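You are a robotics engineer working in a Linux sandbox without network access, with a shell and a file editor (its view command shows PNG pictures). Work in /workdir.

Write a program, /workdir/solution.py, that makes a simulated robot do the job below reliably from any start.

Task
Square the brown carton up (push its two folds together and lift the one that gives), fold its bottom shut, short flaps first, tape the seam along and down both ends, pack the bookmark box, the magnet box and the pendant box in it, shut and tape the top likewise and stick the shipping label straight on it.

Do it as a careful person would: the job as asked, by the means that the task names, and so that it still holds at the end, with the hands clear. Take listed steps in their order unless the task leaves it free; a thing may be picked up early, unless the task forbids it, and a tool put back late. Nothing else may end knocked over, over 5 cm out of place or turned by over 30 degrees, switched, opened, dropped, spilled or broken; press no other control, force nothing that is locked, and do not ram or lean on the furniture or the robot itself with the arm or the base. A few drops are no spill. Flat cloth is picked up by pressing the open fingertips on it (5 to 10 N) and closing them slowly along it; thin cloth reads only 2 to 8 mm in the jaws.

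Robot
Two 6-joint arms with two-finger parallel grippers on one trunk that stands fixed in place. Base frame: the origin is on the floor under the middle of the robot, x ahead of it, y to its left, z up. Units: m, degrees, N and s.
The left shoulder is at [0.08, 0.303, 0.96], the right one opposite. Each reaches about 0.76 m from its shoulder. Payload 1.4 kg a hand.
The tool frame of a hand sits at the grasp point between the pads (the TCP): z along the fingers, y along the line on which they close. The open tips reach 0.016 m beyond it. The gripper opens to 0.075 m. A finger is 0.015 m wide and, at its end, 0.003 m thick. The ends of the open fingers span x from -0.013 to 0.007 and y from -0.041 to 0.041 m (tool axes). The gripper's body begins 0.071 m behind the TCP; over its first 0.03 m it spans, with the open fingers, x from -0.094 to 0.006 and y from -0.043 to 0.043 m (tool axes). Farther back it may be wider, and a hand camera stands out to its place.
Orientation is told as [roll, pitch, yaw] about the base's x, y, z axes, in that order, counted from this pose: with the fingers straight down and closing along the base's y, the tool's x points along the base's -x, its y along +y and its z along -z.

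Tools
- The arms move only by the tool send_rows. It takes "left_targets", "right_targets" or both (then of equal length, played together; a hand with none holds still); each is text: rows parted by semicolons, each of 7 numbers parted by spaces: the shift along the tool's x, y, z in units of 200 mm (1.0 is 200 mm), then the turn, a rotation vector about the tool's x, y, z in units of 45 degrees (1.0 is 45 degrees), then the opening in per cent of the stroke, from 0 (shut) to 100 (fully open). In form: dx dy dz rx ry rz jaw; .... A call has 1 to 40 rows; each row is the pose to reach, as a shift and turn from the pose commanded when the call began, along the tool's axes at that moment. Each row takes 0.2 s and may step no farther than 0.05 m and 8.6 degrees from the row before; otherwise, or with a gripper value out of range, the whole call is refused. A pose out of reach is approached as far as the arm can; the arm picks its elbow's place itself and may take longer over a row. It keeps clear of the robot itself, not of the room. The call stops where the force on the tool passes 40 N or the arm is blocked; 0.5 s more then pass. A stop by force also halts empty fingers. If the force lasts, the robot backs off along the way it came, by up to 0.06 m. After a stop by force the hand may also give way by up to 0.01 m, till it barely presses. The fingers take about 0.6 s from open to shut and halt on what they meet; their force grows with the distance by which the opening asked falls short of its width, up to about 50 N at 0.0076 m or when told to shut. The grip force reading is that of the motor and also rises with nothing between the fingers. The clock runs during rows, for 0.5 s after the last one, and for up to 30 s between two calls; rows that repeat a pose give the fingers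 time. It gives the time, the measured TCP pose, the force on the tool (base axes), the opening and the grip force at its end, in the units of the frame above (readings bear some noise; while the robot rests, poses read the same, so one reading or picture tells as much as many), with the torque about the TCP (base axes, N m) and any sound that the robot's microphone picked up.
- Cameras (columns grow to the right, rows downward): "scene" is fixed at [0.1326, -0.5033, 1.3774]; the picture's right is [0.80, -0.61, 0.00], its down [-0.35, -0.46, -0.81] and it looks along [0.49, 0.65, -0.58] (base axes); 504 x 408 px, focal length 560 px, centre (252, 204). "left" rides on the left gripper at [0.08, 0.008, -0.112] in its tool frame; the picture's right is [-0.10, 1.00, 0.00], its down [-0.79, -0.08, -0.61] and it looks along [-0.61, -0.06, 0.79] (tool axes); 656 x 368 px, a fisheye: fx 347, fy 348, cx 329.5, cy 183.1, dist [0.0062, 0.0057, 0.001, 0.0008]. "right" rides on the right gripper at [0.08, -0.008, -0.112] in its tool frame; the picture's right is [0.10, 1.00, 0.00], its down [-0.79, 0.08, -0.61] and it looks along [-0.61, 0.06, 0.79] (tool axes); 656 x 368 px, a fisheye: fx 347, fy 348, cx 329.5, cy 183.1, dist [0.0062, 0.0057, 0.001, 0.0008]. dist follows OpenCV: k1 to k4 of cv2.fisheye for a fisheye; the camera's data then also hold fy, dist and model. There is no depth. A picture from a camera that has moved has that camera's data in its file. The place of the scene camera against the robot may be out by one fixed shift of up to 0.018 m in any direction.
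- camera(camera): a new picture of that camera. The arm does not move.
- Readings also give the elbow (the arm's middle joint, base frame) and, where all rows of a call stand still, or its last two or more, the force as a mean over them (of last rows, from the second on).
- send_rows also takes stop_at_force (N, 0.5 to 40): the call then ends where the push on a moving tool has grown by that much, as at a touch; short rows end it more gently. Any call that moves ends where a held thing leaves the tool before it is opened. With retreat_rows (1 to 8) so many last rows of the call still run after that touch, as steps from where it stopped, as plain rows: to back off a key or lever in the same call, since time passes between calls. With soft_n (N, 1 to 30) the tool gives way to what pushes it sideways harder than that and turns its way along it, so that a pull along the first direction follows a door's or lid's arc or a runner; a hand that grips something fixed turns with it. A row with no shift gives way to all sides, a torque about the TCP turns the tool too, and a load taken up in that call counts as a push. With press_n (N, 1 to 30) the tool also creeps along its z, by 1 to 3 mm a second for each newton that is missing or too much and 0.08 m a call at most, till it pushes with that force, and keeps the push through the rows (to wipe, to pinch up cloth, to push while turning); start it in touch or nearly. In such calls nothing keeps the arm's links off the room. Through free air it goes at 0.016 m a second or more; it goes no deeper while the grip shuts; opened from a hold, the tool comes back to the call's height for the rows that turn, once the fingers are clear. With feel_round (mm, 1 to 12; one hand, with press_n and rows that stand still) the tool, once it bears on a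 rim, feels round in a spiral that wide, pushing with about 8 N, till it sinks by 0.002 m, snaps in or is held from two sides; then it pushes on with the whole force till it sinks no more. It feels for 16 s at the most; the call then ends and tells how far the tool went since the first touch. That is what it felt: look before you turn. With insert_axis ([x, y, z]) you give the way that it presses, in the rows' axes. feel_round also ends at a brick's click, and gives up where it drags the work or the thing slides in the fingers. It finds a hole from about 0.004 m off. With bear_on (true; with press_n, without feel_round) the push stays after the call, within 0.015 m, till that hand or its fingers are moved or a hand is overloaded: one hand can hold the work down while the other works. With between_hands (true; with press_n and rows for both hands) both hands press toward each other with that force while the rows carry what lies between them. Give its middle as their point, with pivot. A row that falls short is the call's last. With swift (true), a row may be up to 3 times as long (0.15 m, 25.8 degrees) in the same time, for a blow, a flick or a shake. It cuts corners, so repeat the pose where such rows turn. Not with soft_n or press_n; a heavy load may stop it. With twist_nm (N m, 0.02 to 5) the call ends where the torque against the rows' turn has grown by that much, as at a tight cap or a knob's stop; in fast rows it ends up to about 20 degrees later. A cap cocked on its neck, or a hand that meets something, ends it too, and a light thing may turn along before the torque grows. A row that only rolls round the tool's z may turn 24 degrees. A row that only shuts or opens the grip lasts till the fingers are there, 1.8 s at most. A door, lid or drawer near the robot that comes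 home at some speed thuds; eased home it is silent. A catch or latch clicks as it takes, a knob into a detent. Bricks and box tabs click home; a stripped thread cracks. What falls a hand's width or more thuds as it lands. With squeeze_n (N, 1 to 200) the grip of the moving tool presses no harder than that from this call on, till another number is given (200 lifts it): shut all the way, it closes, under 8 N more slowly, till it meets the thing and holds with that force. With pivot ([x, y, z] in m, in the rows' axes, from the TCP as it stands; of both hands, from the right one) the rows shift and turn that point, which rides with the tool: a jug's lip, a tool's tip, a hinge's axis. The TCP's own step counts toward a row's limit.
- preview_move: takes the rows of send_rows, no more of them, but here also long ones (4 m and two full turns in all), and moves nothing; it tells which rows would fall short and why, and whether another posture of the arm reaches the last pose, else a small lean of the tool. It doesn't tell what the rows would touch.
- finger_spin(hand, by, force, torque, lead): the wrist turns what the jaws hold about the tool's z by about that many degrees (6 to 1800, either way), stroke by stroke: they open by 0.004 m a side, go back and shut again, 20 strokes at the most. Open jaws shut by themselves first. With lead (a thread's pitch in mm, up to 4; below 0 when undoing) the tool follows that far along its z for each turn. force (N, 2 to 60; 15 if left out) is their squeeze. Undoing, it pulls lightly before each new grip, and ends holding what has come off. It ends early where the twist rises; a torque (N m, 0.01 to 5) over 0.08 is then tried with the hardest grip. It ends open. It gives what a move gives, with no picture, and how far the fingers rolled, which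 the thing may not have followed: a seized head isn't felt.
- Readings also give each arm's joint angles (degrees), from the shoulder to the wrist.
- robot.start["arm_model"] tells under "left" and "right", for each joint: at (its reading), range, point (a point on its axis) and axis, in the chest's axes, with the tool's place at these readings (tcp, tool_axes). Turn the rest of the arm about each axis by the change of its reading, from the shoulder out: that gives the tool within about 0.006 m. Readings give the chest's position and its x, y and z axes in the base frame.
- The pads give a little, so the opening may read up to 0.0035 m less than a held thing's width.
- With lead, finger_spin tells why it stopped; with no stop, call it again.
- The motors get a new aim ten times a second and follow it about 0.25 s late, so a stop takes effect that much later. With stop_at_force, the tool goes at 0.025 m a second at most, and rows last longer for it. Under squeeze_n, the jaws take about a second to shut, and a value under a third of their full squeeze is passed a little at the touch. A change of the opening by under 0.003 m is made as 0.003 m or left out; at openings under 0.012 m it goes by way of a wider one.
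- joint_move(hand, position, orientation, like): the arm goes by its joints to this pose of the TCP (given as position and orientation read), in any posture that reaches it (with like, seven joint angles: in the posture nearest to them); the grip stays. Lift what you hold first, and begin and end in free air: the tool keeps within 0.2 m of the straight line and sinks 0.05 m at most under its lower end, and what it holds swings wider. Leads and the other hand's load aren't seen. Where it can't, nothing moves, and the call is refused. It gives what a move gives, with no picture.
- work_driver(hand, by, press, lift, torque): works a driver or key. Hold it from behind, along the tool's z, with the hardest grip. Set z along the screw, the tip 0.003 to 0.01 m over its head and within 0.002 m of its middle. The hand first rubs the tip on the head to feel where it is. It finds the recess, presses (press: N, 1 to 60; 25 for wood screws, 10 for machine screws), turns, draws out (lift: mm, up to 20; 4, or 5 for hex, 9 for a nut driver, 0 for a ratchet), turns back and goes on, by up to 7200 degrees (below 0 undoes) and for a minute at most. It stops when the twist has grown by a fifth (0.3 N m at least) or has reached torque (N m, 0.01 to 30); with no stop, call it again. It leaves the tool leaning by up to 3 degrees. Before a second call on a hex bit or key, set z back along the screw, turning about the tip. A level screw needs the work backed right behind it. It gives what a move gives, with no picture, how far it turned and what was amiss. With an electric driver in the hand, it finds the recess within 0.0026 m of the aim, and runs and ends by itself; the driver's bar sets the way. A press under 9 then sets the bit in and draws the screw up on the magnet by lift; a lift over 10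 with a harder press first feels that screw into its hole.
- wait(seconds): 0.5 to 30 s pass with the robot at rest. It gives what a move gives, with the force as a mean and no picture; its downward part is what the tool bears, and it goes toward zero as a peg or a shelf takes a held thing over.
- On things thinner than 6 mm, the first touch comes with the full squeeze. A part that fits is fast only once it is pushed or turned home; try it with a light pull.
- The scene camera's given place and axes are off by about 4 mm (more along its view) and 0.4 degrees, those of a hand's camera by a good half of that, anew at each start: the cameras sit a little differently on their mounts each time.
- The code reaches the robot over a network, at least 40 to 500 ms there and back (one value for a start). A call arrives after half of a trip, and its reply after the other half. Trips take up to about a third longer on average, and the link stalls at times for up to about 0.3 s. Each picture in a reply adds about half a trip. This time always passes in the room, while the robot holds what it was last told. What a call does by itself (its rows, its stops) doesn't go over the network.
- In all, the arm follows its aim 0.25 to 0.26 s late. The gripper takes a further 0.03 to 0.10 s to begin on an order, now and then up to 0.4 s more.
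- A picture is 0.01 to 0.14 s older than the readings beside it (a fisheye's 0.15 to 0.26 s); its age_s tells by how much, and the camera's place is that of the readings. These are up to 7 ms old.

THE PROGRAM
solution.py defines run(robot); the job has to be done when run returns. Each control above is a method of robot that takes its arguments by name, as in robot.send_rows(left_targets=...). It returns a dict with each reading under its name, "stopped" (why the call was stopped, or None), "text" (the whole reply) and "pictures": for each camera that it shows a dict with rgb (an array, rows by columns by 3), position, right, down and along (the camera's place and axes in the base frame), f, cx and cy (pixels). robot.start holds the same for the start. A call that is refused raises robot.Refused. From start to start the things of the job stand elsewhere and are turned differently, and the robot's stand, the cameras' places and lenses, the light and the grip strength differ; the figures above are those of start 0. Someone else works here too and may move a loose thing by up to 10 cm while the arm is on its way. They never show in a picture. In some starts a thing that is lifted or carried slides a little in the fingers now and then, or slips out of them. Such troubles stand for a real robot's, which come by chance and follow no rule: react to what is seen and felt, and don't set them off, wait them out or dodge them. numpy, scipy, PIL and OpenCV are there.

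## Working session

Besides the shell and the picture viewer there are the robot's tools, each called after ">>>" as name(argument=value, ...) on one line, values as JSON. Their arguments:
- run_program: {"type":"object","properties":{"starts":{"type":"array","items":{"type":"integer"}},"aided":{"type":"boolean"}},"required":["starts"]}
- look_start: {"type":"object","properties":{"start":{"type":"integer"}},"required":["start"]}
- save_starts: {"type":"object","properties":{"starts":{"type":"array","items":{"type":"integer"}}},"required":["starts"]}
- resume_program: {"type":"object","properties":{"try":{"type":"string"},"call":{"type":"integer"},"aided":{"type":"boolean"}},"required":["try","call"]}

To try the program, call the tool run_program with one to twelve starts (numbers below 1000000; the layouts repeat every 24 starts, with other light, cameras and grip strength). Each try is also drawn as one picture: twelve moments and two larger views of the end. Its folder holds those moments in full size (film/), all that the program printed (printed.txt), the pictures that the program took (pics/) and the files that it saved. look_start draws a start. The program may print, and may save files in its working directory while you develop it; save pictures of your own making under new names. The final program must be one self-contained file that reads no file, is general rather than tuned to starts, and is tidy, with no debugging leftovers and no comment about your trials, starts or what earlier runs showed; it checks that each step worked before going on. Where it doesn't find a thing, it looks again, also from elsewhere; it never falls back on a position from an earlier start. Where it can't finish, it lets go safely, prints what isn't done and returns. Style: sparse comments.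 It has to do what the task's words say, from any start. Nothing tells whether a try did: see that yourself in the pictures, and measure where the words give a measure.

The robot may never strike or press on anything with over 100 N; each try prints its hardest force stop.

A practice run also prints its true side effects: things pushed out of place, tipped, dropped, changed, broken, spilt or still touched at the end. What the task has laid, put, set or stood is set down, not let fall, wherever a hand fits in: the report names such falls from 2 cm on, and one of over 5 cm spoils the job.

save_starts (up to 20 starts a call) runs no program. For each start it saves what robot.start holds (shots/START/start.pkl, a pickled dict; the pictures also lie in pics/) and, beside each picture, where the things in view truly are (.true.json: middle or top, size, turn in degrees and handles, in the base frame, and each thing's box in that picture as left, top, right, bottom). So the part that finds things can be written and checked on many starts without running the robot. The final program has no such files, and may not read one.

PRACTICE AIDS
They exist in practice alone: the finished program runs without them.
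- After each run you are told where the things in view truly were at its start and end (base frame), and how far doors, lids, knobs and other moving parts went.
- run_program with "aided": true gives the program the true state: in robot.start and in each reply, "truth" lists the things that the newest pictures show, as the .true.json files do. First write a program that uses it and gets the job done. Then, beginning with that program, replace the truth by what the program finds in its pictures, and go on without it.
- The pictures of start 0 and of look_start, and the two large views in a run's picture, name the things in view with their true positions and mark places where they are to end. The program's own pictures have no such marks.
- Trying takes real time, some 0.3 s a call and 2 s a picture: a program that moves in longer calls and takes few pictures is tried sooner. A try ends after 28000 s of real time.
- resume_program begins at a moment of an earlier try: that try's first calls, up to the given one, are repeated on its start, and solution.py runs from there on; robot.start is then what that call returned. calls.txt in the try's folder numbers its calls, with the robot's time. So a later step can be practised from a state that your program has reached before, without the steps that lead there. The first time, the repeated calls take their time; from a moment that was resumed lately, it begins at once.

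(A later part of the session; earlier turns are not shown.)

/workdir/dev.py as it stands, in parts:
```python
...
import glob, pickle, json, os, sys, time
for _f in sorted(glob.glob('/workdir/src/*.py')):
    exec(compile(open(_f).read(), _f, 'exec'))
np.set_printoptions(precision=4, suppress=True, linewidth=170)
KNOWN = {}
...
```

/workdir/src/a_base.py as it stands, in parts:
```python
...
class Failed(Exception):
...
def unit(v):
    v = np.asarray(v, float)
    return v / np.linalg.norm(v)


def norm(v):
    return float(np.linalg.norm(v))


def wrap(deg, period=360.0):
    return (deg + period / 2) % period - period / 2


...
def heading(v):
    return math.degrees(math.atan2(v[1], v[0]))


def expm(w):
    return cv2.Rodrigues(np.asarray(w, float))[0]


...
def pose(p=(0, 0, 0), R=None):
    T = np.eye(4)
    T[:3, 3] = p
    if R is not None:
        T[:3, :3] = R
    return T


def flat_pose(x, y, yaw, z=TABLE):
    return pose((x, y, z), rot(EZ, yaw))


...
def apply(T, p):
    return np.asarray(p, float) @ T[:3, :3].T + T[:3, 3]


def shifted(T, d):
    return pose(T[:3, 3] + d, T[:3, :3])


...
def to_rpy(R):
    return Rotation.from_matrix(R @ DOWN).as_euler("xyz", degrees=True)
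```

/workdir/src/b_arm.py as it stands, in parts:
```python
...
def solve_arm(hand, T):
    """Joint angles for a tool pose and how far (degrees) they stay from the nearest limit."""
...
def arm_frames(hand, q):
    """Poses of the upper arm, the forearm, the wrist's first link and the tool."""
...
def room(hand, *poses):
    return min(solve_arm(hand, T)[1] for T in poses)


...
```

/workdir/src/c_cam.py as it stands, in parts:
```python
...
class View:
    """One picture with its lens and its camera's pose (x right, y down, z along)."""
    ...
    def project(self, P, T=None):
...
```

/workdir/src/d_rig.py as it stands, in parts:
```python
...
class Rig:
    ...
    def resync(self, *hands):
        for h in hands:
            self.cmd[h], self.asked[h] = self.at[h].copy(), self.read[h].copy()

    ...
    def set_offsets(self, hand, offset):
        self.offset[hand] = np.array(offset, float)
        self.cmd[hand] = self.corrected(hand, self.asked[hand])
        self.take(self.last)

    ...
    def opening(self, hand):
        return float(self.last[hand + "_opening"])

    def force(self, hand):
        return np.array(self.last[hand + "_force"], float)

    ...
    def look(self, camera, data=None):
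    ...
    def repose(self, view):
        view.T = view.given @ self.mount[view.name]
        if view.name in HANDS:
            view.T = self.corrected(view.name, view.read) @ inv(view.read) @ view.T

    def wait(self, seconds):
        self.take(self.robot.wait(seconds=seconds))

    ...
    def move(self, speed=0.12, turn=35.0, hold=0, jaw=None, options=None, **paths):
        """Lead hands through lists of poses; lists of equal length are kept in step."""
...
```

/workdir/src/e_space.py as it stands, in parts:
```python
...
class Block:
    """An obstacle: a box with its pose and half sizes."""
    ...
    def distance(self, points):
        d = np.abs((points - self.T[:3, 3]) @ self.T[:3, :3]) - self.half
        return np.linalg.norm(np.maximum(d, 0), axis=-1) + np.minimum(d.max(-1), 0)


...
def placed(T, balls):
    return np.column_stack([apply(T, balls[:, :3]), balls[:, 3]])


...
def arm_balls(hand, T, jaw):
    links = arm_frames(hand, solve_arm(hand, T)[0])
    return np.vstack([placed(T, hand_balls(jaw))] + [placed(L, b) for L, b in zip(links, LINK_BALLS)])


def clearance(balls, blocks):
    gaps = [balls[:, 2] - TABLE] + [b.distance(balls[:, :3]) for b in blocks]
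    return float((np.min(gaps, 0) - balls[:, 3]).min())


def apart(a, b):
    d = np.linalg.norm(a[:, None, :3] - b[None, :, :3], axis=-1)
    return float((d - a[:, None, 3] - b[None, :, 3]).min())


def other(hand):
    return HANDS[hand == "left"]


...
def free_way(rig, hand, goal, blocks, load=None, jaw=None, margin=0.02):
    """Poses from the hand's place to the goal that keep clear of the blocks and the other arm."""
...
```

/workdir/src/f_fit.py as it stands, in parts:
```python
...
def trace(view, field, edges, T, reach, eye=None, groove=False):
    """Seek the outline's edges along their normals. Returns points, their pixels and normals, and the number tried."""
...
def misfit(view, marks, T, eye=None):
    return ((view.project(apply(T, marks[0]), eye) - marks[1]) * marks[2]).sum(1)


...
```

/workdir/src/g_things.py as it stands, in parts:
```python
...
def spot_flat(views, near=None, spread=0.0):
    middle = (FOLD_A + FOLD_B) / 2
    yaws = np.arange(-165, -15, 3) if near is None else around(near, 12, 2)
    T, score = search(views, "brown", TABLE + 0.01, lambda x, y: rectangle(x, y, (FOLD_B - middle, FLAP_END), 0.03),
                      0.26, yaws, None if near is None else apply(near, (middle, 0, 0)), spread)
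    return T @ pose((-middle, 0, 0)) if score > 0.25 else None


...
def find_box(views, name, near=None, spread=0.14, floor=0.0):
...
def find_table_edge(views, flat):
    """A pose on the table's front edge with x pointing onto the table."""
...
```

View /workdir/v/m.png

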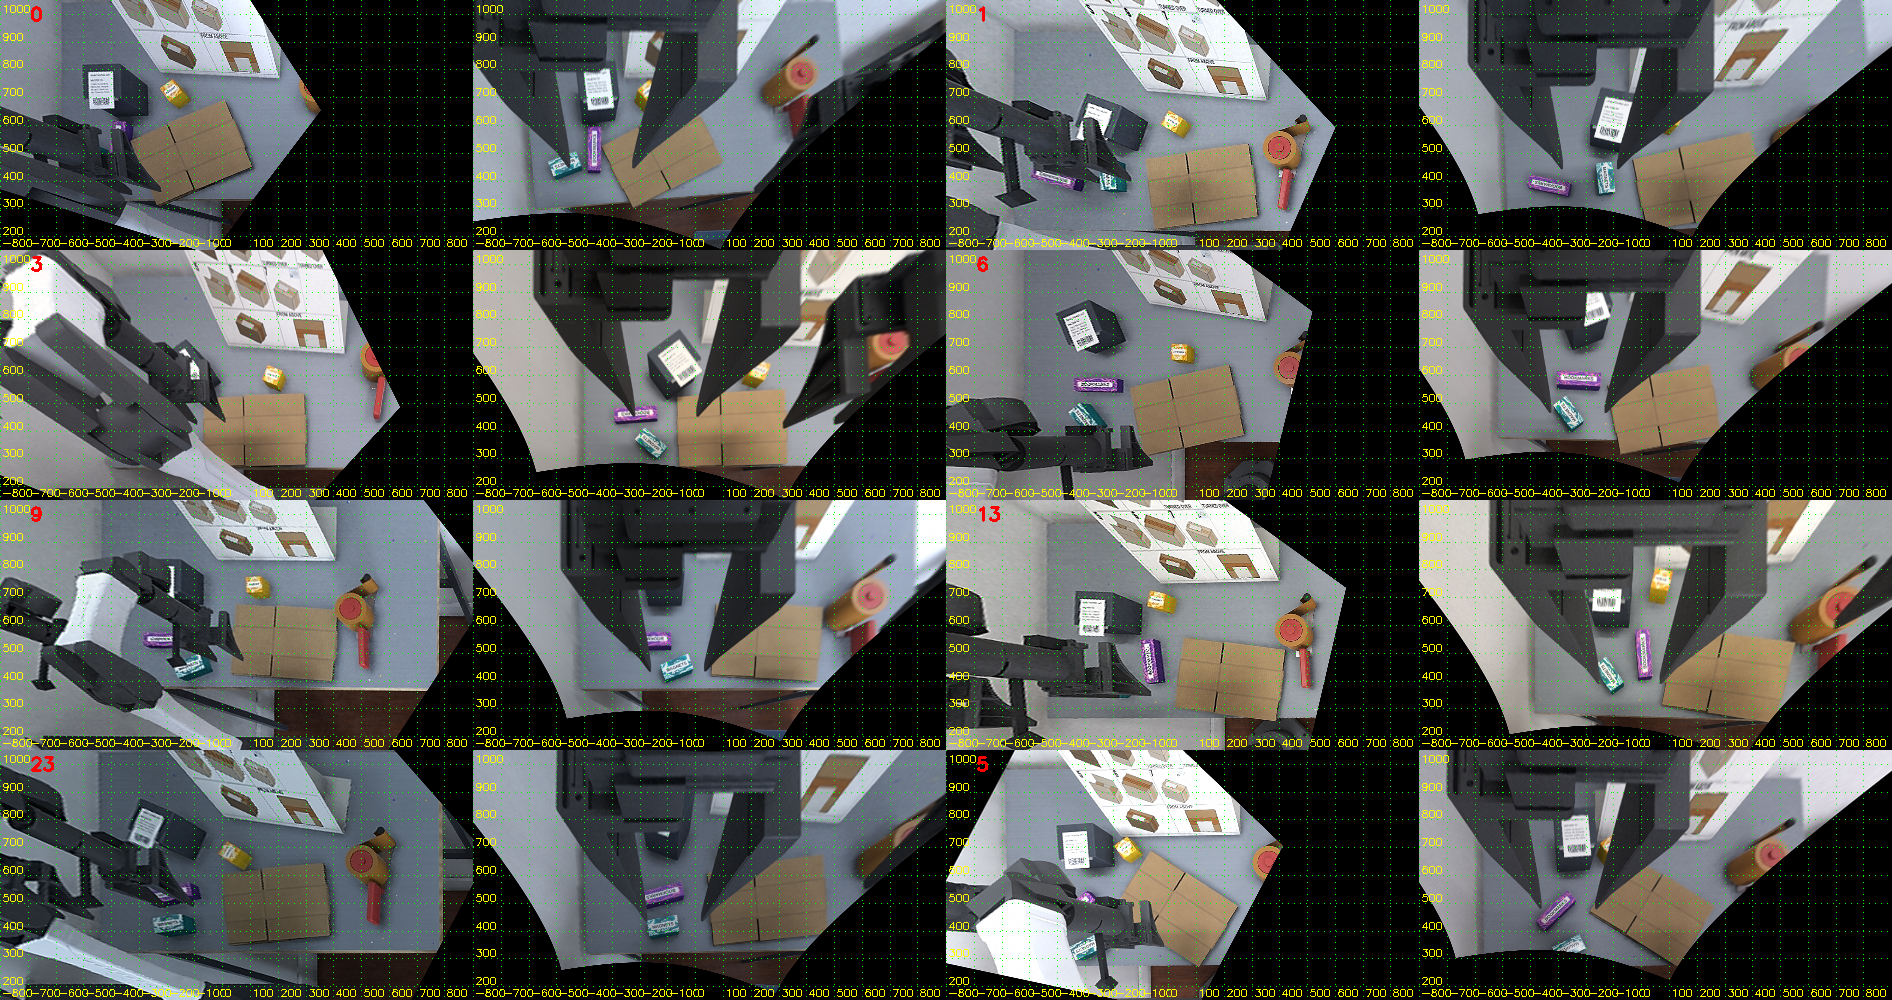

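```bash
cd /workdir
cat > src/h_calib.py <<'E'
# ---------------------------------------------------------------- calibration on the flat carton

CAMERA = vec(0.08, 0, -0.112)


def looking(eye, target, down, raised=7.0):
    """The tool pose whose camera stands at eye and shows the target a little above the picture's middle."""
    R = aim(np.subtract(target, eye), -np.asarray(down, float)) @ rot(EY, 37.7 - raised)
    return pose(eye - R @ CAMERA, R)


def viewpoints(hand, target, distances, elevations, count):
    dice = np.random.default_rng(1)
    for _ in range(count):
        up, round_, roll = dice.uniform(*elevations), dice.uniform(0, 360), dice.uniform(0, 360)
        ray = vec(cos(up) * cos(round_), cos(up) * sin(round_), sin(up))
        T = looking(target + ray * dice.uniform(*distances), target, rot(ray, roll) @ np.cross(ray, EX + EY * 0.1))
        if room(hand, T) > 10:
            yield T


def varied(hand, poses, count, start):
    """Poses that differ most in their joint angles, in a handy order."""
    Q = np.array([solve_arm(hand, T)[0] for T in poses])
    spread = Q / vec(12, 25, 25, 30, 25, 45)
    picks = [int(np.linalg.norm(spread - spread.mean(0), axis=1).argmin())]
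    while len(picks) < min(count, len(poses)):
        picks.append(int(np.linalg.norm(spread[:, None] - spread[picks], axis=-1).min(1).argmax()))
    order, q = [], solve_arm(hand, start)[0]
    while picks:
        picks.sort(key=lambda i: -np.abs(Q[i] - q).max())
        order.append(picks.pop())
        q = Q[order[-1]]
    return [poses[i] for i in order]


def nudge(x):
    return pose(x[:3] * 0.001, expm(np.radians(x[3:])))


def flat_marks(view, field, flat, reach, eye=None):
    found = [trace(view, field, edges, flat, reach, eye, edges is FLAT_SLOTS) for edges in (FLAT_RIMS, FLAT_SLOTS)]
    return [np.vstack([f[i] for f in found]) for i in range(3)]


def match_flat(view, flat):
    """The carton's edges in a picture whose camera pose is still some degrees off."""
    rough = spot_flat([view], flat, 0.07)
    if rough is None:
        return None
    field, first, x = view.field("warm"), flat @ inv(rough) @ view.T, np.zeros(6)
    for reach in (20, 12, 6, 3):
        marks = flat_marks(view, field, flat, reach, first @ nudge(x))
        fit = least_squares(lambda x: np.r_[misfit(view, marks, flat, first @ nudge(x)), x[:3] / 30, x[3:] / 10],
                            x, loss="cauchy", f_scale=max(0.7, reach / 6), max_nfev=25)
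        x = fit.x
    good = np.abs(fit.fun[:-6]) < 1.2
    return [m[good] for m in marks] if good.sum() >= 70 else None


def adjust(rig, views, flat):
    """Fit the joints' offsets, the cameras' seats and the carton's pose to all pictures."""
    pairs = [(v, m) for v in views for m in [match_flat(v, flat)] if m is not None]
    seat = vec(2.5, 2.5, 2.5, 0.3, 0.3, 0.3)
    prior = np.r_[[1, 1.5, 1.5, 3, 3, 3] * 2, seat, seat, seat * (5, 5, 5, 1.5, 1.5, 1.5), 50, 50, 10]

    def errors(x):
        rig.offset.update(left=x[:6], right=x[6:12])
        rig.mount.update(left=nudge(x[12:18]), right=nudge(x[18:24]), scene=nudge(x[24:30]))
        T = flat @ flat_pose(x[30] * 0.001, x[31] * 0.001, x[32], 0)
        for view, _ in pairs:
            rig.repose(view)
        return [misfit(view, marks, T) for view, marks in pairs], T

    x = np.zeros(33)
    for scale in (2.0, 0.4, 0.4):
        x = least_squares(lambda x: np.r_[np.concatenate([[]] + errors(x)[0]) * 0.25, x / prior], x,
                          loss="soft_l1", f_scale=scale, x_scale=prior, max_nfev=20).x
        each, T = errors(x)
        print("  calib", [round(float(np.sqrt(np.mean(e ** 2))), 1) for e in each])
        if scale < 1:
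            pairs = [p for p, e in zip(pairs, each) if np.sqrt(np.mean(e ** 2)) < 3.5]
    for view in views:
        rig.repose(view)
    for h in HANDS:
        rig.set_offsets(h, rig.offset[h])
    return T, all(sum(v.name == h for v, _ in pairs) >= 5 for h in HANDS)
E
cat > src/i_work.py <<'E'
# ---------------------------------------------------------------- the work place

BENCH = Block(pose((-0.1, 0, 0.45)), (0.25, 0.6, 0.45))
GUN_PARTS = (((-0.085, -0.018, 0.029), (0.07, 0.013, 0.029)), ((0.037, 0.0075, 0.029), (0.053, 0.053, 0.029)),
             ((0.12, -0.04, 0.029), (0.035, 0.025, 0.029)))


def rest_pose(hand):
    return arm_frames(hand, vec(4, 0, 92, 68, 90, 0))[-1]


def lying(T, size):
    return Block(shifted(T, EZ * size[2] / 2), np.asarray(size) / 2)


class Place:
    """What stands where, and free travel between it."""

    def __init__(self, robot):
        self.rig = Rig(robot)
        self.boxes, self.gun, self.label, self.carton, self.bulk = {}, None, None, None, []
        self.edge, self.wall, self.back = None, 0.41, 0.39

    def blocks(self, *skip):
        out = [BENCH, Block(pose((0.4, self.wall + 0.5, 1.0)), (1.0, 0.5, 1.0)),
               Block(self.edge @ pose((self.back, 0, 0), rot(EY, 20)) @ pose((0.2, 0, 0.1)), (0.2, 0.32, 0.25))]
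        out += [lying(T, BOXES[name][1]) for name, T in self.boxes.items() if name not in skip]
        if self.gun is not None and "gun" not in skip:
            out += [Block(self.gun @ pose(centre), half) for centre, half in GUN_PARTS]
        if self.label is not None:
            out.append(lying(self.label @ pose((0.026, 0, 0)), (0.12, 0.118, FEEDER_TOP)))
        if "carton" not in skip:
            out += [Block(self.carton @ pose(centre), half) for centre, half in self.bulk]
        return out

    def slack(self, hand, poses, blocks, jaw=0.0, partner=None, load=None):
        """The least clearance (m) over some poses; a degree of room in the joints counts as 2 mm."""
        least = room(hand, *poses) * 0.002
        for T in poses if least > 0 else ():
            balls = arm_balls(hand, T, jaw)
            if load is not None:
                balls = np.vstack([balls, placed(T, load)])
            least = min(least, clearance(balls, blocks), 1.0 if partner is None else apart(balls, partner))
        return least

    def partner(self, hand):
        return arm_balls(other(hand), self.rig.cmd[other(hand)], self.rig.jaw[other(hand)])

    def travel(self, hand, goal, jaw=None, load=None, skip=(), extra=()):
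        rig = self.rig
        for _ in range(3):
            way = free_way(rig, hand, goal, self.blocks(*skip) + list(extra), load, jaw)
            stop = rig.move(speed=0.2 if load is None else 0.14, turn=40, jaw=jaw, **{hand: way})
            off = gap(rig.at[hand], goal)
            if not stop and off[0] < 0.02 and off[1] < 6:
                return
            print("  travel trouble", hand, stop, off)
            if stop and load is not None and "left the" in stop:
                return
            rig.resync(hand)
        raise Failed(f"the {hand} arm does not get through")

    def rest(self, *hands):
        for h in hands:
            if max(gap(self.rig.cmd[h], rest_pose(h))) > 0.01:
                self.travel(h, rest_pose(h), jaw=0.0)

    def view_from(self, hand, target, distances=(0.24, 0.32), elevations=(60, 90), avoid=(), extra=()):
        """Take a picture of a point from a handy place, far from those in avoid."""
        blocks, partner = self.blocks() + list(extra), self.partner(hand)
        now = solve_arm(hand, self.rig.cmd[hand])[0]

        def cost(T):
            eye = apply(T, CAMERA)
            return np.abs(solve_arm(hand, T)[0] - now).max() + sum(1500 * max(0, 0.15 - norm(eye - v.T[:3, 3])) for v in avoid)

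        for T in sorted(viewpoints(hand, target, distances, elevations, 900), key=cost):
            if self.slack(hand, [T], blocks, partner=partner) > 0.02 and min(b.distance(T[:3, 3]) for b in blocks) > 0.04:
                self.travel(hand, T, jaw=0.0, extra=extra)
                self.rig.wait(0.5)
                return [self.rig.look(hand)]
        return []

    def seek(self, finder, name, hand, target, views=(), **where):
        """Run a finder on the given pictures, then on new ones from further places."""
        views = list(views)
        found = finder(views) if views else None
        for attempt in range(4):
            if found is not None:
                return found
            views += self.view_from(hand, target, avoid=views, **where)
            if attempt == 2:
                views.append(self.rig.look("scene"))
            found = finder(views[-1:]) if views else None
            if found is None and len(views) > 1:
                found = finder(views)
        if found is None:
            raise Failed(f"the {name} is not to be seen")
        return found

    def survey(self):
        rig = self.rig
        views = [rig.look(c, data) for c, data in rig.robot.start["pictures"].items()]
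        clutter = [Block(pose((0.8, 0, TABLE)), (0.6, 1.0, FEEDER_TOP))]
        for attempt in range(3):
            flat = spot_flat(views)
            if flat is None:
                views = [rig.look(c) for c in ("scene",) + HANDS]
                continue
            self.edge = find_table_edge(views, flat)
            if self.edge is None:
                self.edge = flat @ flat_pose(0.075, -FLAP_END, 90, 0)
            self.rest("right", "left")
            views = [rig.look(c) for c in HANDS]
            for h in HANDS:
                blocks, partner = self.blocks() + clutter, self.partner(h)
                poses = [T for T in viewpoints(h, apply(flat, (0.075, 0, 0)), (0.3, 0.36), (52, 90), 1500)
                         if self.slack(h, [T], blocks, partner=partner) > 0.025]
                for T in varied(h, poses, 9, rig.cmd[h]) if poses else ():
                    self.travel(h, T, extra=clutter)
                    rig.wait(0.5)
                    views.append(rig.look(h))
                self.travel(h, rest_pose(h), extra=clutter)
            views.append(rig.look("scene"))
            self.carton, sound = adjust(rig, views, flat)
            if sound:
                break
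            views = views[-1:] + [rig.look(c) for c in HANDS]
        else:
            raise Failed("the flat carton cannot be measured")
        self.bulk = [((0.075, 0, 0.006), (0.185, FLAP_END, 0.006))]
        edge = find_table_edge(views, self.carton)
        self.edge = self.edge if edge is None else edge
        left, right = apply(self.edge, (0.22, 0.32, 0)), apply(self.edge, (0.25, -0.35, 0))
        self.label = self.seek(find_label, "label", "left", left + self.edge[:3, 0] * 0.1, views, extra=clutter)
        for name in BOXES:
            self.boxes[name] = self.seek(lambda v: find_box(v, name), name + " box", "left", left, views, extra=clutter)
        self.gun = self.seek(find_gun, "tape gun", "right", right, views, extra=clutter)
        reach = [apply(T, BOXES[name][1] * (a, b, 0)) for name, T in self.boxes.items() for a in (-0.5, 0.5) for b in (-0.5, 0.5)]
        self.wall = max(self.wall, max(p[1] for p in reach + [apply(self.label, (0, 0.06, 0))]) + 0.07)
        self.back = max(self.back, apply(inv(self.edge), reach)[:, 0].max() + 0.03)
        return views
E
python3 - <<'E'
p='/workdir/dev.py'; s=open(p).read()
s=s.replace('''for _f in sorted(glob.glob('/workdir/src/*.py')):
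    exec(compile(open(_f).read(), _f, 'exec'))
''','')
open('/workdir/olddev.py','w').write(open(p).read())
open(p,'w').write('''# development loader: everything in src/ in one namespace, plus logging against the truth
import glob, pickle, json, os, sys, time, atexit, traceback
os.environ['OMP_NUM_THREADS']=os.environ['OPENBLAS_NUM_THREADS']='1'
for _f in sorted(glob.glob('/workdir/src/*.py')):
    exec(compile(open(_f).read(), _f, 'exec'))
cv2.setNumThreads(1)
np.set_printoptions(precision=3, suppress=True, linewidth=170)
KNOWN={}
def truth(reply):
    t = reply.get('truth') or []
    if isinstance(t, dict): t = t['things']
    d = {x['name'].replace('brown carton ', ''): x for x in t}
    KNOWN.update(d); return d
def start_truth(n):
    T = {}
    for s in (n % 24, n % 24 + 24):
        for c in ('scene', 'left', 'right'):
            f = f'/workdir/shots/{s}/pics/000_{c}.true.json'
            if os.path.exists(f):
                for t in json.load(open(f))['things']: T[t['name'].replace('brown carton ', '')] = t
    return T
def angles(d=None):
    d=KNOWN if d is None else d
    return ' '.join(f"{''.join(w[0] if w!='back' else 'k' for w in k.split()[:-1])}{'W' if k.endswith('wall') else ''}={v['now']:.0f}" for k, v in sorted(d.items()) if k=='left wall' or 'flap' in k and abs(v['now'])>2)
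def kframe(d=None):
    d=KNOWN if d is None else d
    l,r=vec(*d['left wall']['centre']),vec(*d['right wall']['centre'])
    u=unit(r-l); v=-unit(d['left wall']['axis']); v=unit(v-u*(u@v))
    return pose((l+r)/2,np.c_[u,v,np.cross(u,v)])
def err(T,t,per=360,dy=0):
    if T is None: return 'NONE'
    if t is None: return '(%.0f %.0f %.0f)'%(T[0,3]*1000,T[1,3]*1000,heading(T[:3,0]))
    return '%.0f %.0f %.1f'%(*(T[:2,3]-t['centre'][:2])*1000,wrap(heading(T[:3,0])-t['yaw']-dy,per))
def keep(v,name):
    pickle.dump(v.__dict__,open(name+'.pkl','wb')); cv2.imwrite(name+'.png',v.rgb[...,::-1])
def load(f):
    v=View.__new__(View); v.__dict__=pickle.load(open(f,'rb')); return v
def ortho(v,T,xr,yr,res=0.0005,grid=0.02):
    xs=np.arange(xr[0],xr[1],res);ys=np.arange(yr[1],yr[0],-res)
    P=np.stack([*np.meshgrid(xs,ys),np.zeros((len(ys),len(xs)))],-1)
    uv=v.project(apply(T,P)).astype(np.float32)
    return cv2.remap(v.rgb[...,::-1],uv[...,0],uv[...,1],cv2.INTER_CUBIC).copy()
class Counted:
    # counts calls, keeps the truth and the replies' texts
    def __init__(self,robot,n0=0):
        self._r=robot; self.n=n0; self.start=robot.start; self.Refused=robot.Refused; self.txt=open('texts.txt','w'); truth(robot.start)
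    def __getattr__(self,name):
        def call(**kw):
            self.n+=1
            r=getattr(self._r,name)(**kw); truth(r)
            odd={k:v for k,v in r.items() if not k.startswith(('left_','right_','chest')) and 'joints allow' not in k and k not in('t','stopped','text','pictures','truth','arm_model','stops so far') and v!='rip'}
            if r.get('stopped'): odd['stopped']=r['stopped']
            if name!='camera': self.txt.write(f'#{self.n} {name} '+r['text']+'\\n'); self.txt.flush()
            if odd and name!='camera': print(f'   !#{self.n}',str(odd)[:200])
            return r
        return call
def st(rig, tag='', hands=HANDS):
    s = f"[#{rig.robot.n} {rig.last['t']:.0f}s] {tag}"
    for h in hands:
        s += f" | {h[0]} p={rig.at[h][:3,3]} e={((rig.at[h][:3, 3] - rig.cmd[h][:3, 3]) * 1000).round(0)} F={rig.force(h)} o={rig.opening(h)*1000:.1f}"
    print(s)
def save(job,tag):
    r=job.rig.robot; job.rig.robot=None; job.rig.__dict__.pop('seen',None)
    pickle.dump((r.n,{k:v for k,v in job.__dict__.items() if k!='rig'},job.rig.__dict__,dict(KNOWN)),open(f'state_{tag}.pkl','wb')); job.rig.robot=r
    print(f'== {tag} done at call {r.n}, {job.rig.last["t"]:.0f} s')
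def begin(robot,cls,resume=None):
    sys.stdout=open('log.txt','w',buffering=1)
    if not resume: return cls(Counted(robot))
    n,a,b,known=pickle.load(open(f'/workdir/runs/{resume[0]}/state_{resume[1]}.pkl','rb'))
    job=cls.__new__(cls); job.__dict__.update(a); job.rig=Rig.__new__(Rig); job.rig.__dict__.update(b); job.rig.robot=Counted(robot,n); KNOWN.update(known)
    return job
''')
E
cat > solution.py <<'E'
import sys; sys.path.insert(0,'/workdir')
from dev import *
def run(robot):
    job=begin(robot,Place)
    try:
        t=time.process_time(); V=job.survey()
        pickle.dump([v.__dict__ for v in V],open('views.pkl','wb'))
        print('cpu',time.process_time()-t,job.rig.offset)
        print('flat',err(job.carton,KNOWN.get('brown carton')),'|',*[k[0]+' '+err(T,KNOWN.get(k+' box'),90)+' |' for k,T in job.boxes.items()],'gun',err(job.gun,KNOWN.get('red tape gun')),'| lab',err(job.label,KNOWN.get('shipping label'),360,90),'| edge',err(job.edge,None),job.wall,job.back)
        save(job,'survey')
    except Exception: traceback.print_exc(file=sys.stdout)
E
cat > lg.sh <<'E'
#!/bin/bash
cd /workdir; N=$(ls -d runs/* | tail -1 | cut -d_ -f1); for R in ${1:+runs/}${1:-$N}_*; do echo "--- $R"; grep -v "${X:-@@@}" $R/log.txt | tail -${T:-200} | cut -c1-${W:-220}; done
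E
python3 -c "
from dev import *
print(rest_pose('left'), to_rpy(rest_pose('left')[:3,:3]))"
```

```text
[[-0.937  0.07   0.341  0.367]
 [ 0.066  0.998 -0.024  0.279]
 [-0.342  0.    -0.94   1.035]
 [ 0.     0.     0.     1.   ]] [  0. -20.  -4.]
```

>>> run_program(starts=[1,9], aided=true)

```text
start 1: the program ran to its end; ended at 105 s after 74 calls; force stops 0; side effects: none; picture: runs/052_start1/film.png
truly, at the start (base frame, m): brown carton middle [0.359, -0.075, 0.742], turned -83.0 degrees; bookmark box middle [0.398, 0.344, 0.751], turned 74.0 degrees; brown carton inside top [0.315, -0.081, 0.818], turned -83.0 degrees; magnet box middle [0.403, 0.149, 0.755], turned -177.0 degrees; pendant box middle [0.579, -0.071, 0.757], turned 59.0 degrees; shipping label middle [0.54, 0.128, 0.815], turned -110.0 degrees; brown carton left bottom flap middle [0.27, -0.051, 0.748], turned to 0.0 degrees (shut 90.0, open 0.0); brown carton left wall middle [0.354, -0.04, 0.748], turned to 2.0 degrees (shut 90.0, open 0.0); brown carton front bottom flap middle [0.271, -0.087, 0.742], turned to 0.0 degrees (shut 90.0, open 0.0); brown carton back wall middle [0.378, -0.224, 0.751], turned to 178.0 degrees (shut 90.0, open 0.0); brown carton back bottom flap middle [0.29, -0.235, 0.751], turned to 0.0 degrees (shut 90.0, open 0.0); brown carton left top flap middle [0.439, -0.03, 0.748], turned to 0.0 degrees (shut 90.0, open 0.0); brown carton front top flap middle [0.447, -0.064, 0.742], turned to 0.0 degrees (shut 90.0, open 0.0); brown carton right bottom flap middle [0.298, -0.27, 0.744], turned to -0.0 degrees (shut 90.0, open 0.0); brown carton right wall middle [0.383, -0.259, 0.744], turned to 2.0 degrees (shut 90.0, open 0.0);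 brown carton back top flap middle [0.466, -0.212, 0.751], turned to 0.0 degrees (shut 90.0, open 0.0)
truly, at the end (base frame, m): brown carton middle [0.359, -0.075, 0.742], turned -83.0 degrees; bookmark box middle [0.398, 0.344, 0.751], turned 74.0 degrees; brown carton inside top [0.315, -0.081, 0.818], turned -83.0 degrees; magnet box middle [0.403, 0.149, 0.755], turned -177.0 degrees; pendant box middle [0.579, -0.071, 0.757], turned 59.0 degrees; shipping label middle [0.54, 0.128, 0.815], turned -110.0 degrees; label feeder middle [0.564, 0.119, 0.777], turned -110.0 degrees; brown carton left top flap middle [0.439, -0.03, 0.748], turned to 0.0 degrees (shut 90.0, open 0.0); brown carton left wall middle [0.354, -0.04, 0.748], turned to 2.0 degrees (shut 90.0, open 0.0); brown carton front top flap middle [0.447, -0.064, 0.742], turned to 0.0 degrees (shut 90.0, open 0.0); brown carton back wall middle [0.378, -0.224, 0.751], turned to 178.0 degrees (shut 90.0, open 0.0); brown carton right wall middle [0.383, -0.259, 0.744], turned to 2.0 degrees (shut 90.0, open 0.0); brown carton back bottom flap middle [0.29, -0.235, 0.751], turned to 0.0 degrees (shut 90.0, open 0.0); brown carton right bottom flap middle [0.298, -0.27, 0.744], turned to -0.0 degrees (shut 90.0, open 0.0); brown carton left bottom flap middle [0.27, -0.051, 0.748], turned to 0.0 degrees (shut 90.0, open 0.0); brown carton back top flap middle [0.466, -0.212, 0.751], turned to 0.0 degrees (shut 90.0, open 0.0)
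truly, parts that move: brown carton left bottom flap turns from 90 (shut) to 0 (open) degrees: 0 at the start, 0 to 0 on the way, 0 at the end; brown carton left wall turns from 90 (shut) to 0 (open) degrees: 2 at the start, 2 to 2 on the way, 2 at the end; brown carton front bottom flap turns from 90 (shut) to 0 (open) degrees: 0 at the start, 0 to 0 on the way, 0 at the end; brown carton back wall turns from 90 (shut) to 0 (open) degrees: 178 at the start, 178 to 178 on the way, 178 at the end; brown carton back bottom flap turns from 90 (shut) to 0 (open) degrees: 0 at the start, 0 to 0 on the way, 0 at the end; brown carton left top flap turns from 90 (shut) to 0 (open) degrees: 0 at the start, 0 to 0 on the way, 0 at the end; brown carton front top flap turns from 90 (shut) to 0 (open) degrees: 0 at the start, 0 to 0 on the way, 0 at the end; brown carton right bottom flap turns from 90 (shut) to 0 (open) degrees: -0 at the start, -0 to -0 on the way, -0 at the end

start 9: the program ran to its end; ended at 191 s after 104 calls; force stops 0; side effects: none; picture: runs/052_start9/film.png
truly, at the start (base frame, m): bookmark box middle [0.528, 0.163, 0.751], turned 90.0 degrees; brown carton inside top [0.487, -0.165, 0.818], turned -94.0 degrees; magnet box middle [0.43, 0.071, 0.755], turned -69.0 degrees; pendant box middle [0.714, -0.157, 0.757], turned -85.0 degrees; shipping label middle [0.685, 0.11, 0.815], turned -90.0 degrees; brown carton back bottom flap middle [0.433, -0.312, 0.751], turned to 0.0 degrees (shut 90.0, open 0.0); brown carton front bottom flap middle [0.443, -0.162, 0.742], turned to 0.0 degrees (shut 90.0, open 0.0); brown carton left bottom flap middle [0.449, -0.127, 0.748], turned to 0.0 degrees (shut 90.0, open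 0.0); brown carton back wall middle [0.522, -0.317, 0.751], turned to 178.0 degrees (shut 90.0, open 0.0); brown carton left wall middle [0.534, -0.133, 0.748], turned to 2.0 degrees (shut 90.0, open 0.0); brown carton back top flap middle [0.61, -0.323, 0.751], turned to 0.0 degrees (shut 90.0, open 0.0); brown carton front top flap middle [0.62, -0.174, 0.742], turned to 0.0 degrees (shut 90.0, open 0.0); brown carton left top flap middle [0.619, -0.138, 0.748], turned to 0.0 degrees (shut 90.0, open 0.0); red tape gun middle [0.583, -0.516, 0.769], turned 2.0 degrees; label feeder middle [0.711, 0.11, 0.777], turned -90.0 degrees
truly, at the end (base frame, m): brown carton middle [0.532, -0.168, 0.742], turned -94.0 degrees; bookmark box middle [0.528, 0.163, 0.751], turned 90.0 degrees; brown carton inside top [0.487, -0.165, 0.818], turned -94.0 degrees; magnet box middle [0.43, 0.071, 0.755], turned -69.0 degrees; pendant box middle [0.714, -0.157, 0.757], turned -85.0 degrees; shipping label middle [0.685, 0.11, 0.815], turned -90.0 degrees; label feeder middle [0.711, 0.11, 0.777], turned -90.0 degrees; brown carton left wall middle [0.534, -0.133, 0.748], turned to 2.0 degrees (shut 90.0, open 0.0); brown carton left top flap middle [0.619, -0.138, 0.748], turned to 0.0 degrees (shut 90.0, open 0.0); brown carton back bottom flap middle [0.433, -0.312, 0.751], turned to 0.0 degrees (shut 90.0, open 0.0); brown carton left bottom flap middle [0.449, -0.127, 0.748], turned to 0.0 degrees (shut 90.0, open 0.0); brown carton front top flap middle [0.62, -0.174, 0.742], turned to 0.0 degrees (shut 90.0, open 0.0); brown carton back wall middle [0.522, -0.317, 0.751], turned to 178.0 degrees (shut 90.0, open 0.0); brown carton front bottom flap middle [0.443, -0.162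, 0.742], turned to 0.0 degrees (shut 90.0, open 0.0); brown carton back top flap middle [0.61, -0.323, 0.751], turned to 0.0 degrees (shut 90.0, open 0.0); red tape gun middle [0.583, -0.516, 0.769], turned 2.0 degrees
truly, parts that move: brown carton back bottom flap turns from 90 (shut) to 0 (open) degrees: 0 at the start, 0 to 0 on the way, 0 at the end; brown carton front bottom flap turns from 90 (shut) to 0 (open) degrees: 0 at the start, 0 to 0 on the way, 0 at the end; brown carton left bottom flap turns from 90 (shut) to 0 (open) degrees: 0 at the start, 0 to 0 on the way, 0 at the end; brown carton back wall turns from 90 (shut) to 0 (open) degrees: 178 at the start, 178 to 178 on the way, 178 at the end; brown carton left wall turns from 90 (shut) to 0 (open) degrees: 2 at the start, 2 to 2 on the way, 2 at the end; brown carton back top flap turns from 90 (shut) to 0 (open) degrees: 0 at the start, 0 to 0 on the way, 0 at the end; brown carton front top flap turns from 90 (shut) to 0 (open) degrees: 0 at the start, 0 to 0 on the way, 0 at the end; brown carton left top flap turns from 90 (shut) to 0 (open) degrees: 0 at the start, 0 to 0 on the way, 0 at the end
```

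```bash
cd /workdir && ./lg.sh
```

```text
--- runs/052_start1
  calib [1.2, 1.2, 0.8, 0.7, 0.9, 0.8, 1.5, 0.9, 0.9, 1.3, 0.8, 1.0, 1.0, 1.0, 1.1, 1.3, 0.9, 0.9, 0.5, 1.0, 0.4]
  calib [1.2, 1.2, 0.8, 0.7, 0.9, 0.8, 1.6, 0.9, 0.9, 1.4, 0.7, 0.9, 1.0, 1.0, 1.1, 1.3, 0.8, 0.9, 0.5, 1.0, 0.4]
  calib [1.2, 1.2, 0.8, 0.7, 0.9, 0.8, 1.6, 0.9, 0.9, 1.4, 0.7, 0.9, 1.0, 1.0, 1.1, 1.3, 0.8, 0.9, 0.5, 1.0, 0.4]
cpu 19.445394892 {'left': array([ 0.939,  0.25 , -0.054,  1.208,  3.483, -2.12 ]), 'right': array([ 0.834,  0.959, -0.658,  0.271, -0.359, -3.011])}
flat -7 5 1.0 | b -10 7 0.8 | m -5 7 0.2 | p -6 6 0.7 | gun -3 8 1.0 | lab -8 7 0.5 | edge (217 -144 0) 0.499336377127604 0.42328158557182183
== survey done at call 74, 105 s
--- runs/052_start9
  calib [0.8, 0.8, 0.7, 0.7, 0.8, 1.5, 1.6, 1.2, 1.2, 1.0, 2.3, 2.9, 0.9, 0.6, 0.4]
  calib [0.7, 0.8, 0.6, 0.7, 0.8, 1.4, 1.6, 1.1, 1.1, 0.9, 2.4, 3.2, 0.8, 0.6, 0.4]
  calib [0.7, 0.8, 0.6, 0.7, 0.8, 1.4, 1.6, 1.1, 1.1, 0.9, 2.4, 3.2, 0.8, 0.6, 0.4]
  calib [0.8, 0.8, 0.9, 0.7, 0.9, 0.8, 0.7, 1.1, 1.1, 1.1, 1.1, 0.9, 0.8, 1.0, 0.8, 0.6, 0.4]
  calib [0.8, 0.8, 0.9, 0.7, 0.9, 0.8, 0.7, 1.1, 1.1, 1.1, 1.1, 0.9, 0.8, 0.9, 0.8, 0.6, 0.4]
  calib [0.8, 0.8, 0.9, 0.7, 0.9, 0.8, 0.7, 1.1, 1.1, 1.1, 1.1, 0.9, 0.8, 0.9, 0.8, 0.6, 0.4]
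cpu 27.972804366 {'left': array([ 0.939,  0.584,  0.157,  1.431, -0.908, -0.135]), 'right': array([-0.801,  0.925, -0.494,  5.458,  0.052, -1.628])}
flat -21 -6 -0.0 | b -17 -8 -0.6 | m -14 -7 -0.7 | p -17 -7 2.5 | gun -22 -4 1.7 | lab -22 -11 -1.0 | edge (347 -243 -2) 0.41 0.4074413531502338
== survey done at call 104, 191 s
```

```bash
cd /workdir && cat > t13.py <<'E'
from dev import *
from multiprocessing import Pool
def gravity(h,q):
    up,fo,wr,T=arm_frames(h,q); s=MIRROR[h]
    m=[(1.4,apply(up,(0,0,0.13))),(1.0,apply(fo,(0.12,0,0.05))),(0.4,apply(wr,(0,0,-0.06))),(0.75,apply(T,(-0.035,0,-0.11)))]
    J=[(up[:3,3],up[:3,1],0),(fo[:3,3],fo[:3,1],1),(wr[:3,3],wr[:3,1],2),(apply(wr,(0,0,-WRIST)),-s*wr[:3,0],3),(apply(wr,(0,0,-WRIST)),s*T[:3,2],3)]
    return np.array([0]+[sum(np.dot(np.cross(p-o,(0,0,-9.81*w)),a) for w,p in m[k:]) for o,a,k in J])
def data(run,C,h):
    V=[]
    for d in pickle.load(open(f'runs/{run}/views.pkl','rb')):
        v=View.__new__(View); v.__dict__=d
        if v.name==h: V.append(v)
    D=[]; last=None
    for v in V:
        q=solve_arm(h,v.read)[0]; m=match_flat(v,C)
        if m is not None and last is not None: D.append((v,m,q,gravity(h,q),np.tanh((q-last)/2)))
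        last=q
    return D
TERMS={'grav':6,'sgn':6,'dir':6,'lens':3,'gain':6,'geo':9}
def job(a):
    run,C,h=a; D=data(run,C,h); out=[f'{run} {h} n={len(D)} pts={[len(d[1][0]) for d in D]}']
    f0=D[0][0].f.copy(); c0=D[0][0].c.copy()
    for use in ((),('grav',),('sgn',),('dir',),('lens',),('gain',),('grav','dir'),('grav','sgn','lens')):
        n=12+sum(TERMS[k] for k in use)
        def f(x):
            P={k:np.zeros(n) for k,n in TERMS.items()}; i=12
            for k in use: P[k]=x[i:i+TERMS[k]]; i+=TERMS[k]
            e=[]
            for v,m,q,g,dr in D:
                dq=x[:6]+P['grav']*g*vec(0,.2,.3,2,2,4)+P['sgn']*np.tanh(g/0.03)+P['dir']*dr+P['gain']*(q-vec(0,20,90,45,90,0))/60
                v.f=f0*(1+P['lens'][0]*0.01); v.c=c0+P['lens'][1:]*2
                eye=arm_frames(h,q+dq)[-1]@inv(arm_frames(h,q)[-1])@v.given@nudge(x[6:12])
                e.append(misfit(v,m,C,eye)*0.25)
            return np.r_[np.concatenate(e),x[:6]/3,x[6:9]/2.5,x[9:12]/0.3,x[12:]/1]
        s=least_squares(f,np.zeros(n)); out.append(f'  {"+".join(use):14s} rms {np.sqrt(np.mean(s.fun[:-n]**2))*4:.2f} off {s.x[:6].round(1)} mount {s.x[6:12].round(1)} {s.x[12:].round(2) if len(use)<2 else ""}')
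    return '\n'.join(out)
if __name__=='__main__':
    J=[(r,C,h) for r,C in (('052_start1',flat_pose(0.359,-0.075,-83)),('052_start9',flat_pose(0.532,-0.168,-94))) for h in HANDS]
    with Pool(2) as p: print('\n'.join(p.map(job,J)))
E
python3 t13.py
```

```text
052_start1 left n=9 pts=[141, 154, 178, 174, 138, 139, 107, 97, 104]
                 rms 1.37 off [ 0.8 -0.  -0.3  0.8  3.5 -3. ] mount [-0.8  1.4  9.  -0.2  0.3  0.3] []
  grav           rms 0.97 off [ 0.9  0.8 -1.1  1.3  3.6 -2.9] mount [-0.8  2.7  7.2 -0.1  0.2  0.3] [ 0.   -0.   -0.32  0.41 -0.18 -0.77]
  sgn            rms 1.08 off [ 0.9  0.4 -0.7  0.7  3.7 -2.9] mount [-0.2  3.7  7.9 -0.   0.2  0.2] [-0.    0.04 -0.07  0.27 -0.18 -0.43]
  dir            rms 0.97 off [ 0.9  0.5 -1.1  1.3  3.6 -2.9] mount [-0.6  1.6  8.2 -0.1  0.2  0.2] [ 0.12 -0.05  0.1  -0.1   0.11 -0.13]
  lens           rms 1.28 off [ 0.8 -0.2 -0.2  0.9  3.4 -3.1] mount [-2.   2.   2.4 -0.1  0.2  0.2] [ 2.27 -0.92  0.15]
  gain           rms 0.94 off [ 1.2  1.4 -1.9  1.5  3.6 -2.8] mount [-1.3  3.7  5.1 -0.1  0.3  0.3] [-0.33 -0.36 -0.09 -0.4   0.3   0.16]
  grav+dir       rms 0.80 off [ 0.9  0.5 -1.   1.5  3.7 -2.9] mount [-0.3  2.4  7.7 -0.1  0.2  0.2] 
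  grav+sgn+lens  rms 0.86 off [ 0.9  0.5 -0.9  1.1  3.6 -3. ] mount [-1.1  3.3  4.1  0.   0.1  0.2] 
052_start1 right n=9 pts=[114, 126, 162, 94, 74, 98, 170, 128, 111]
                 rms 3.22 off [-0.5 -0.   0.  -0.2 -0.3 -3.3] mount [-2.8  3.1 -0.5 -0.1  0.3  0.3] []
  grav           rms 3.05 off [-0.4 -0.4 -0.4  0.2 -0.2 -3.3] mount [-3.8  1.7  1.4  0.   0.4  0.4] [-0.   -0.1   0.23  0.26  0.56  0.11]
  sgn            rms 3.07 off [-0.5 -0.3 -0.2  0.4 -0.3 -3.4] mount [-3.9  1.5  0.9  0.   0.4  0.4] [ 0.   -0.04 -0.02  0.31  0.34  0.25]
  dir            rms 3.07 off [-0.4 -0.9  0.6 -0.3 -0.2 -3.1] mount [-2.6  2.2  1.8 -0.3  0.2  0.2] [ 0.45  0.04 -0.12 -0.22  0.21 -0.33]
  lens           rms 3.22 off [-0.5 -0.   0.  -0.2 -0.3 -3.3] mount [-2.7  3.2 -0.6 -0.1  0.3  0.3] [0.05 0.24 0.13]
  gain           rms 3.03 off [-0.5 -1.1  0.8 -0.2 -0.2 -3.1] mount [-2.7  2.3  1.6  0.   0.3  0.3] [ 0.36 -0.67 -0.55 -0.89 -0.17  0.12]
  grav+dir       rms 2.99 off [-0.5 -0.9  0.6  0.6 -0.3 -3.3] mount [-3.3  2.   3.8  0.1  0.3  0.3] 
  grav+sgn+lens  rms 3.03 off [-0.4 -0.4 -0.2  0.3 -0.2 -3.3] mount [-4.1  1.2  2.4  0.   0.4  0.4] 
052_start9 left n=5 pts=[125, 90, 95, 134, 139]
                 rms 0.84 off [-0.6  0.8 -0.4  0.8 -0.9 -1.6] mount [-2.2  1.2  1.5 -0.1  0.4  0.4] []
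  grav           rms 0.69 off [-0.6  2.   0.1  1.  -0.9 -1.7] mount [-2.1  0.6  2.4  0.2  0.3  0.4] [-0.   -0.71 -0.19  0.05  0.79  0.72]
  sgn            rms 0.76 off [-0.6  0.8 -0.7  1.1 -0.9 -1.7] mount [-2.1 -0.2  0.3  0.2  0.3  0.3] [-0.    0.09 -0.08  0.12  0.47  0.42]
  dir            rms 0.66 off [-0.7  1.4 -2.1  2.2 -1.  -1.7] mount [-1.5  0.3  1.3 -0.1  0.3  0.3] [-0.    0.08  0.12 -0.13 -0.05 -0.31]
  lens           rms 0.82 off [-0.6  0.7 -0.3  0.8 -0.9 -1.8] mount [-2.9  1.1  1.2 -0.   0.2  0.3] [ 0.1  -0.83 -0.19]
  gain           rms 0.67 off [-0.5  1.1 -1.   1.7 -0.9 -1.7] mount [-1.6  0.4  1.9  0.1  0.3  0.3] [-0.22 -0.46  0.16 -0.31 -0.64 -0.19]
  grav+dir       rms 0.63 off [-0.7  1.2 -1.6  1.6 -1.  -1.7] mount [-1.4 -0.   1.7  0.   0.3  0.3] 
  grav+sgn+lens  rms 0.66 off [-0.7  1.6 -0.1  0.9 -0.9 -1.8] mount [-2.5  0.1  1.1  0.2  0.2  0.3] 
052_start9 right n=9 pts=[121, 155, 110, 93, 117, 126, 135, 121, 144]
                 rms 3.87 off [-0.9 -0.2 -0.7  4.1 -0.4 -1.9] mount [ 3.8 -6.6 10.3  0.4 -0.3 -0.4] []
  grav           rms 1.24 off [-0.3  3.6 -3.7  6.7  0.2 -1.6] mount [ 2.3 -6.7  7.   0.1 -0.1 -0.2] [-0.   -0.75 -1.12  0.81 -0.77 -1.34]
  sgn            rms 2.81 off [-0.5  0.5 -1.6  4.3 -0.1 -1.8] mount [ 3.6 -4.1 10.1  0.3 -0.4 -0.5] [ 0.    0.06 -0.18  0.56 -0.7  -1.53]
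  dir            rms 2.45 off [-0.2  1.9 -4.1  6.4  0.3 -1.7] mount [ 2.7 -6.3  7.6  0.2  0.1 -0.1] [-0.35 -0.16  0.28 -0.43 -0.13 -0.17]
  lens           rms 3.75 off [-0.9 -0.5 -0.5  4.1 -0.4 -2. ] mount [ 3.9 -5.3 -1.8  0.2 -0.3 -0.4] [4.   0.28 1.3 ]
  gain           rms 1.06 off [-0.2  3.8 -6.2  7.6  0.3 -1.5] mount [ 2.8 -5.9  4.  -0.1 -0.2 -0.2] [-0.35 -0.93  0.07 -1.16  0.82  0.16]
  grav+dir       rms 0.93 off [-0.1  4.1 -4.4  7.4  0.3 -1.5] mount [ 2.5 -6.5  4.5  0.  -0.1 -0.2] 
  grav+sgn+lens  rms 1.16 off [-0.3  3.3 -3.5  6.8  0.2 -1.7] mount [ 2.4 -5.7  2.   0.1 -0.1 -0.2] 
```

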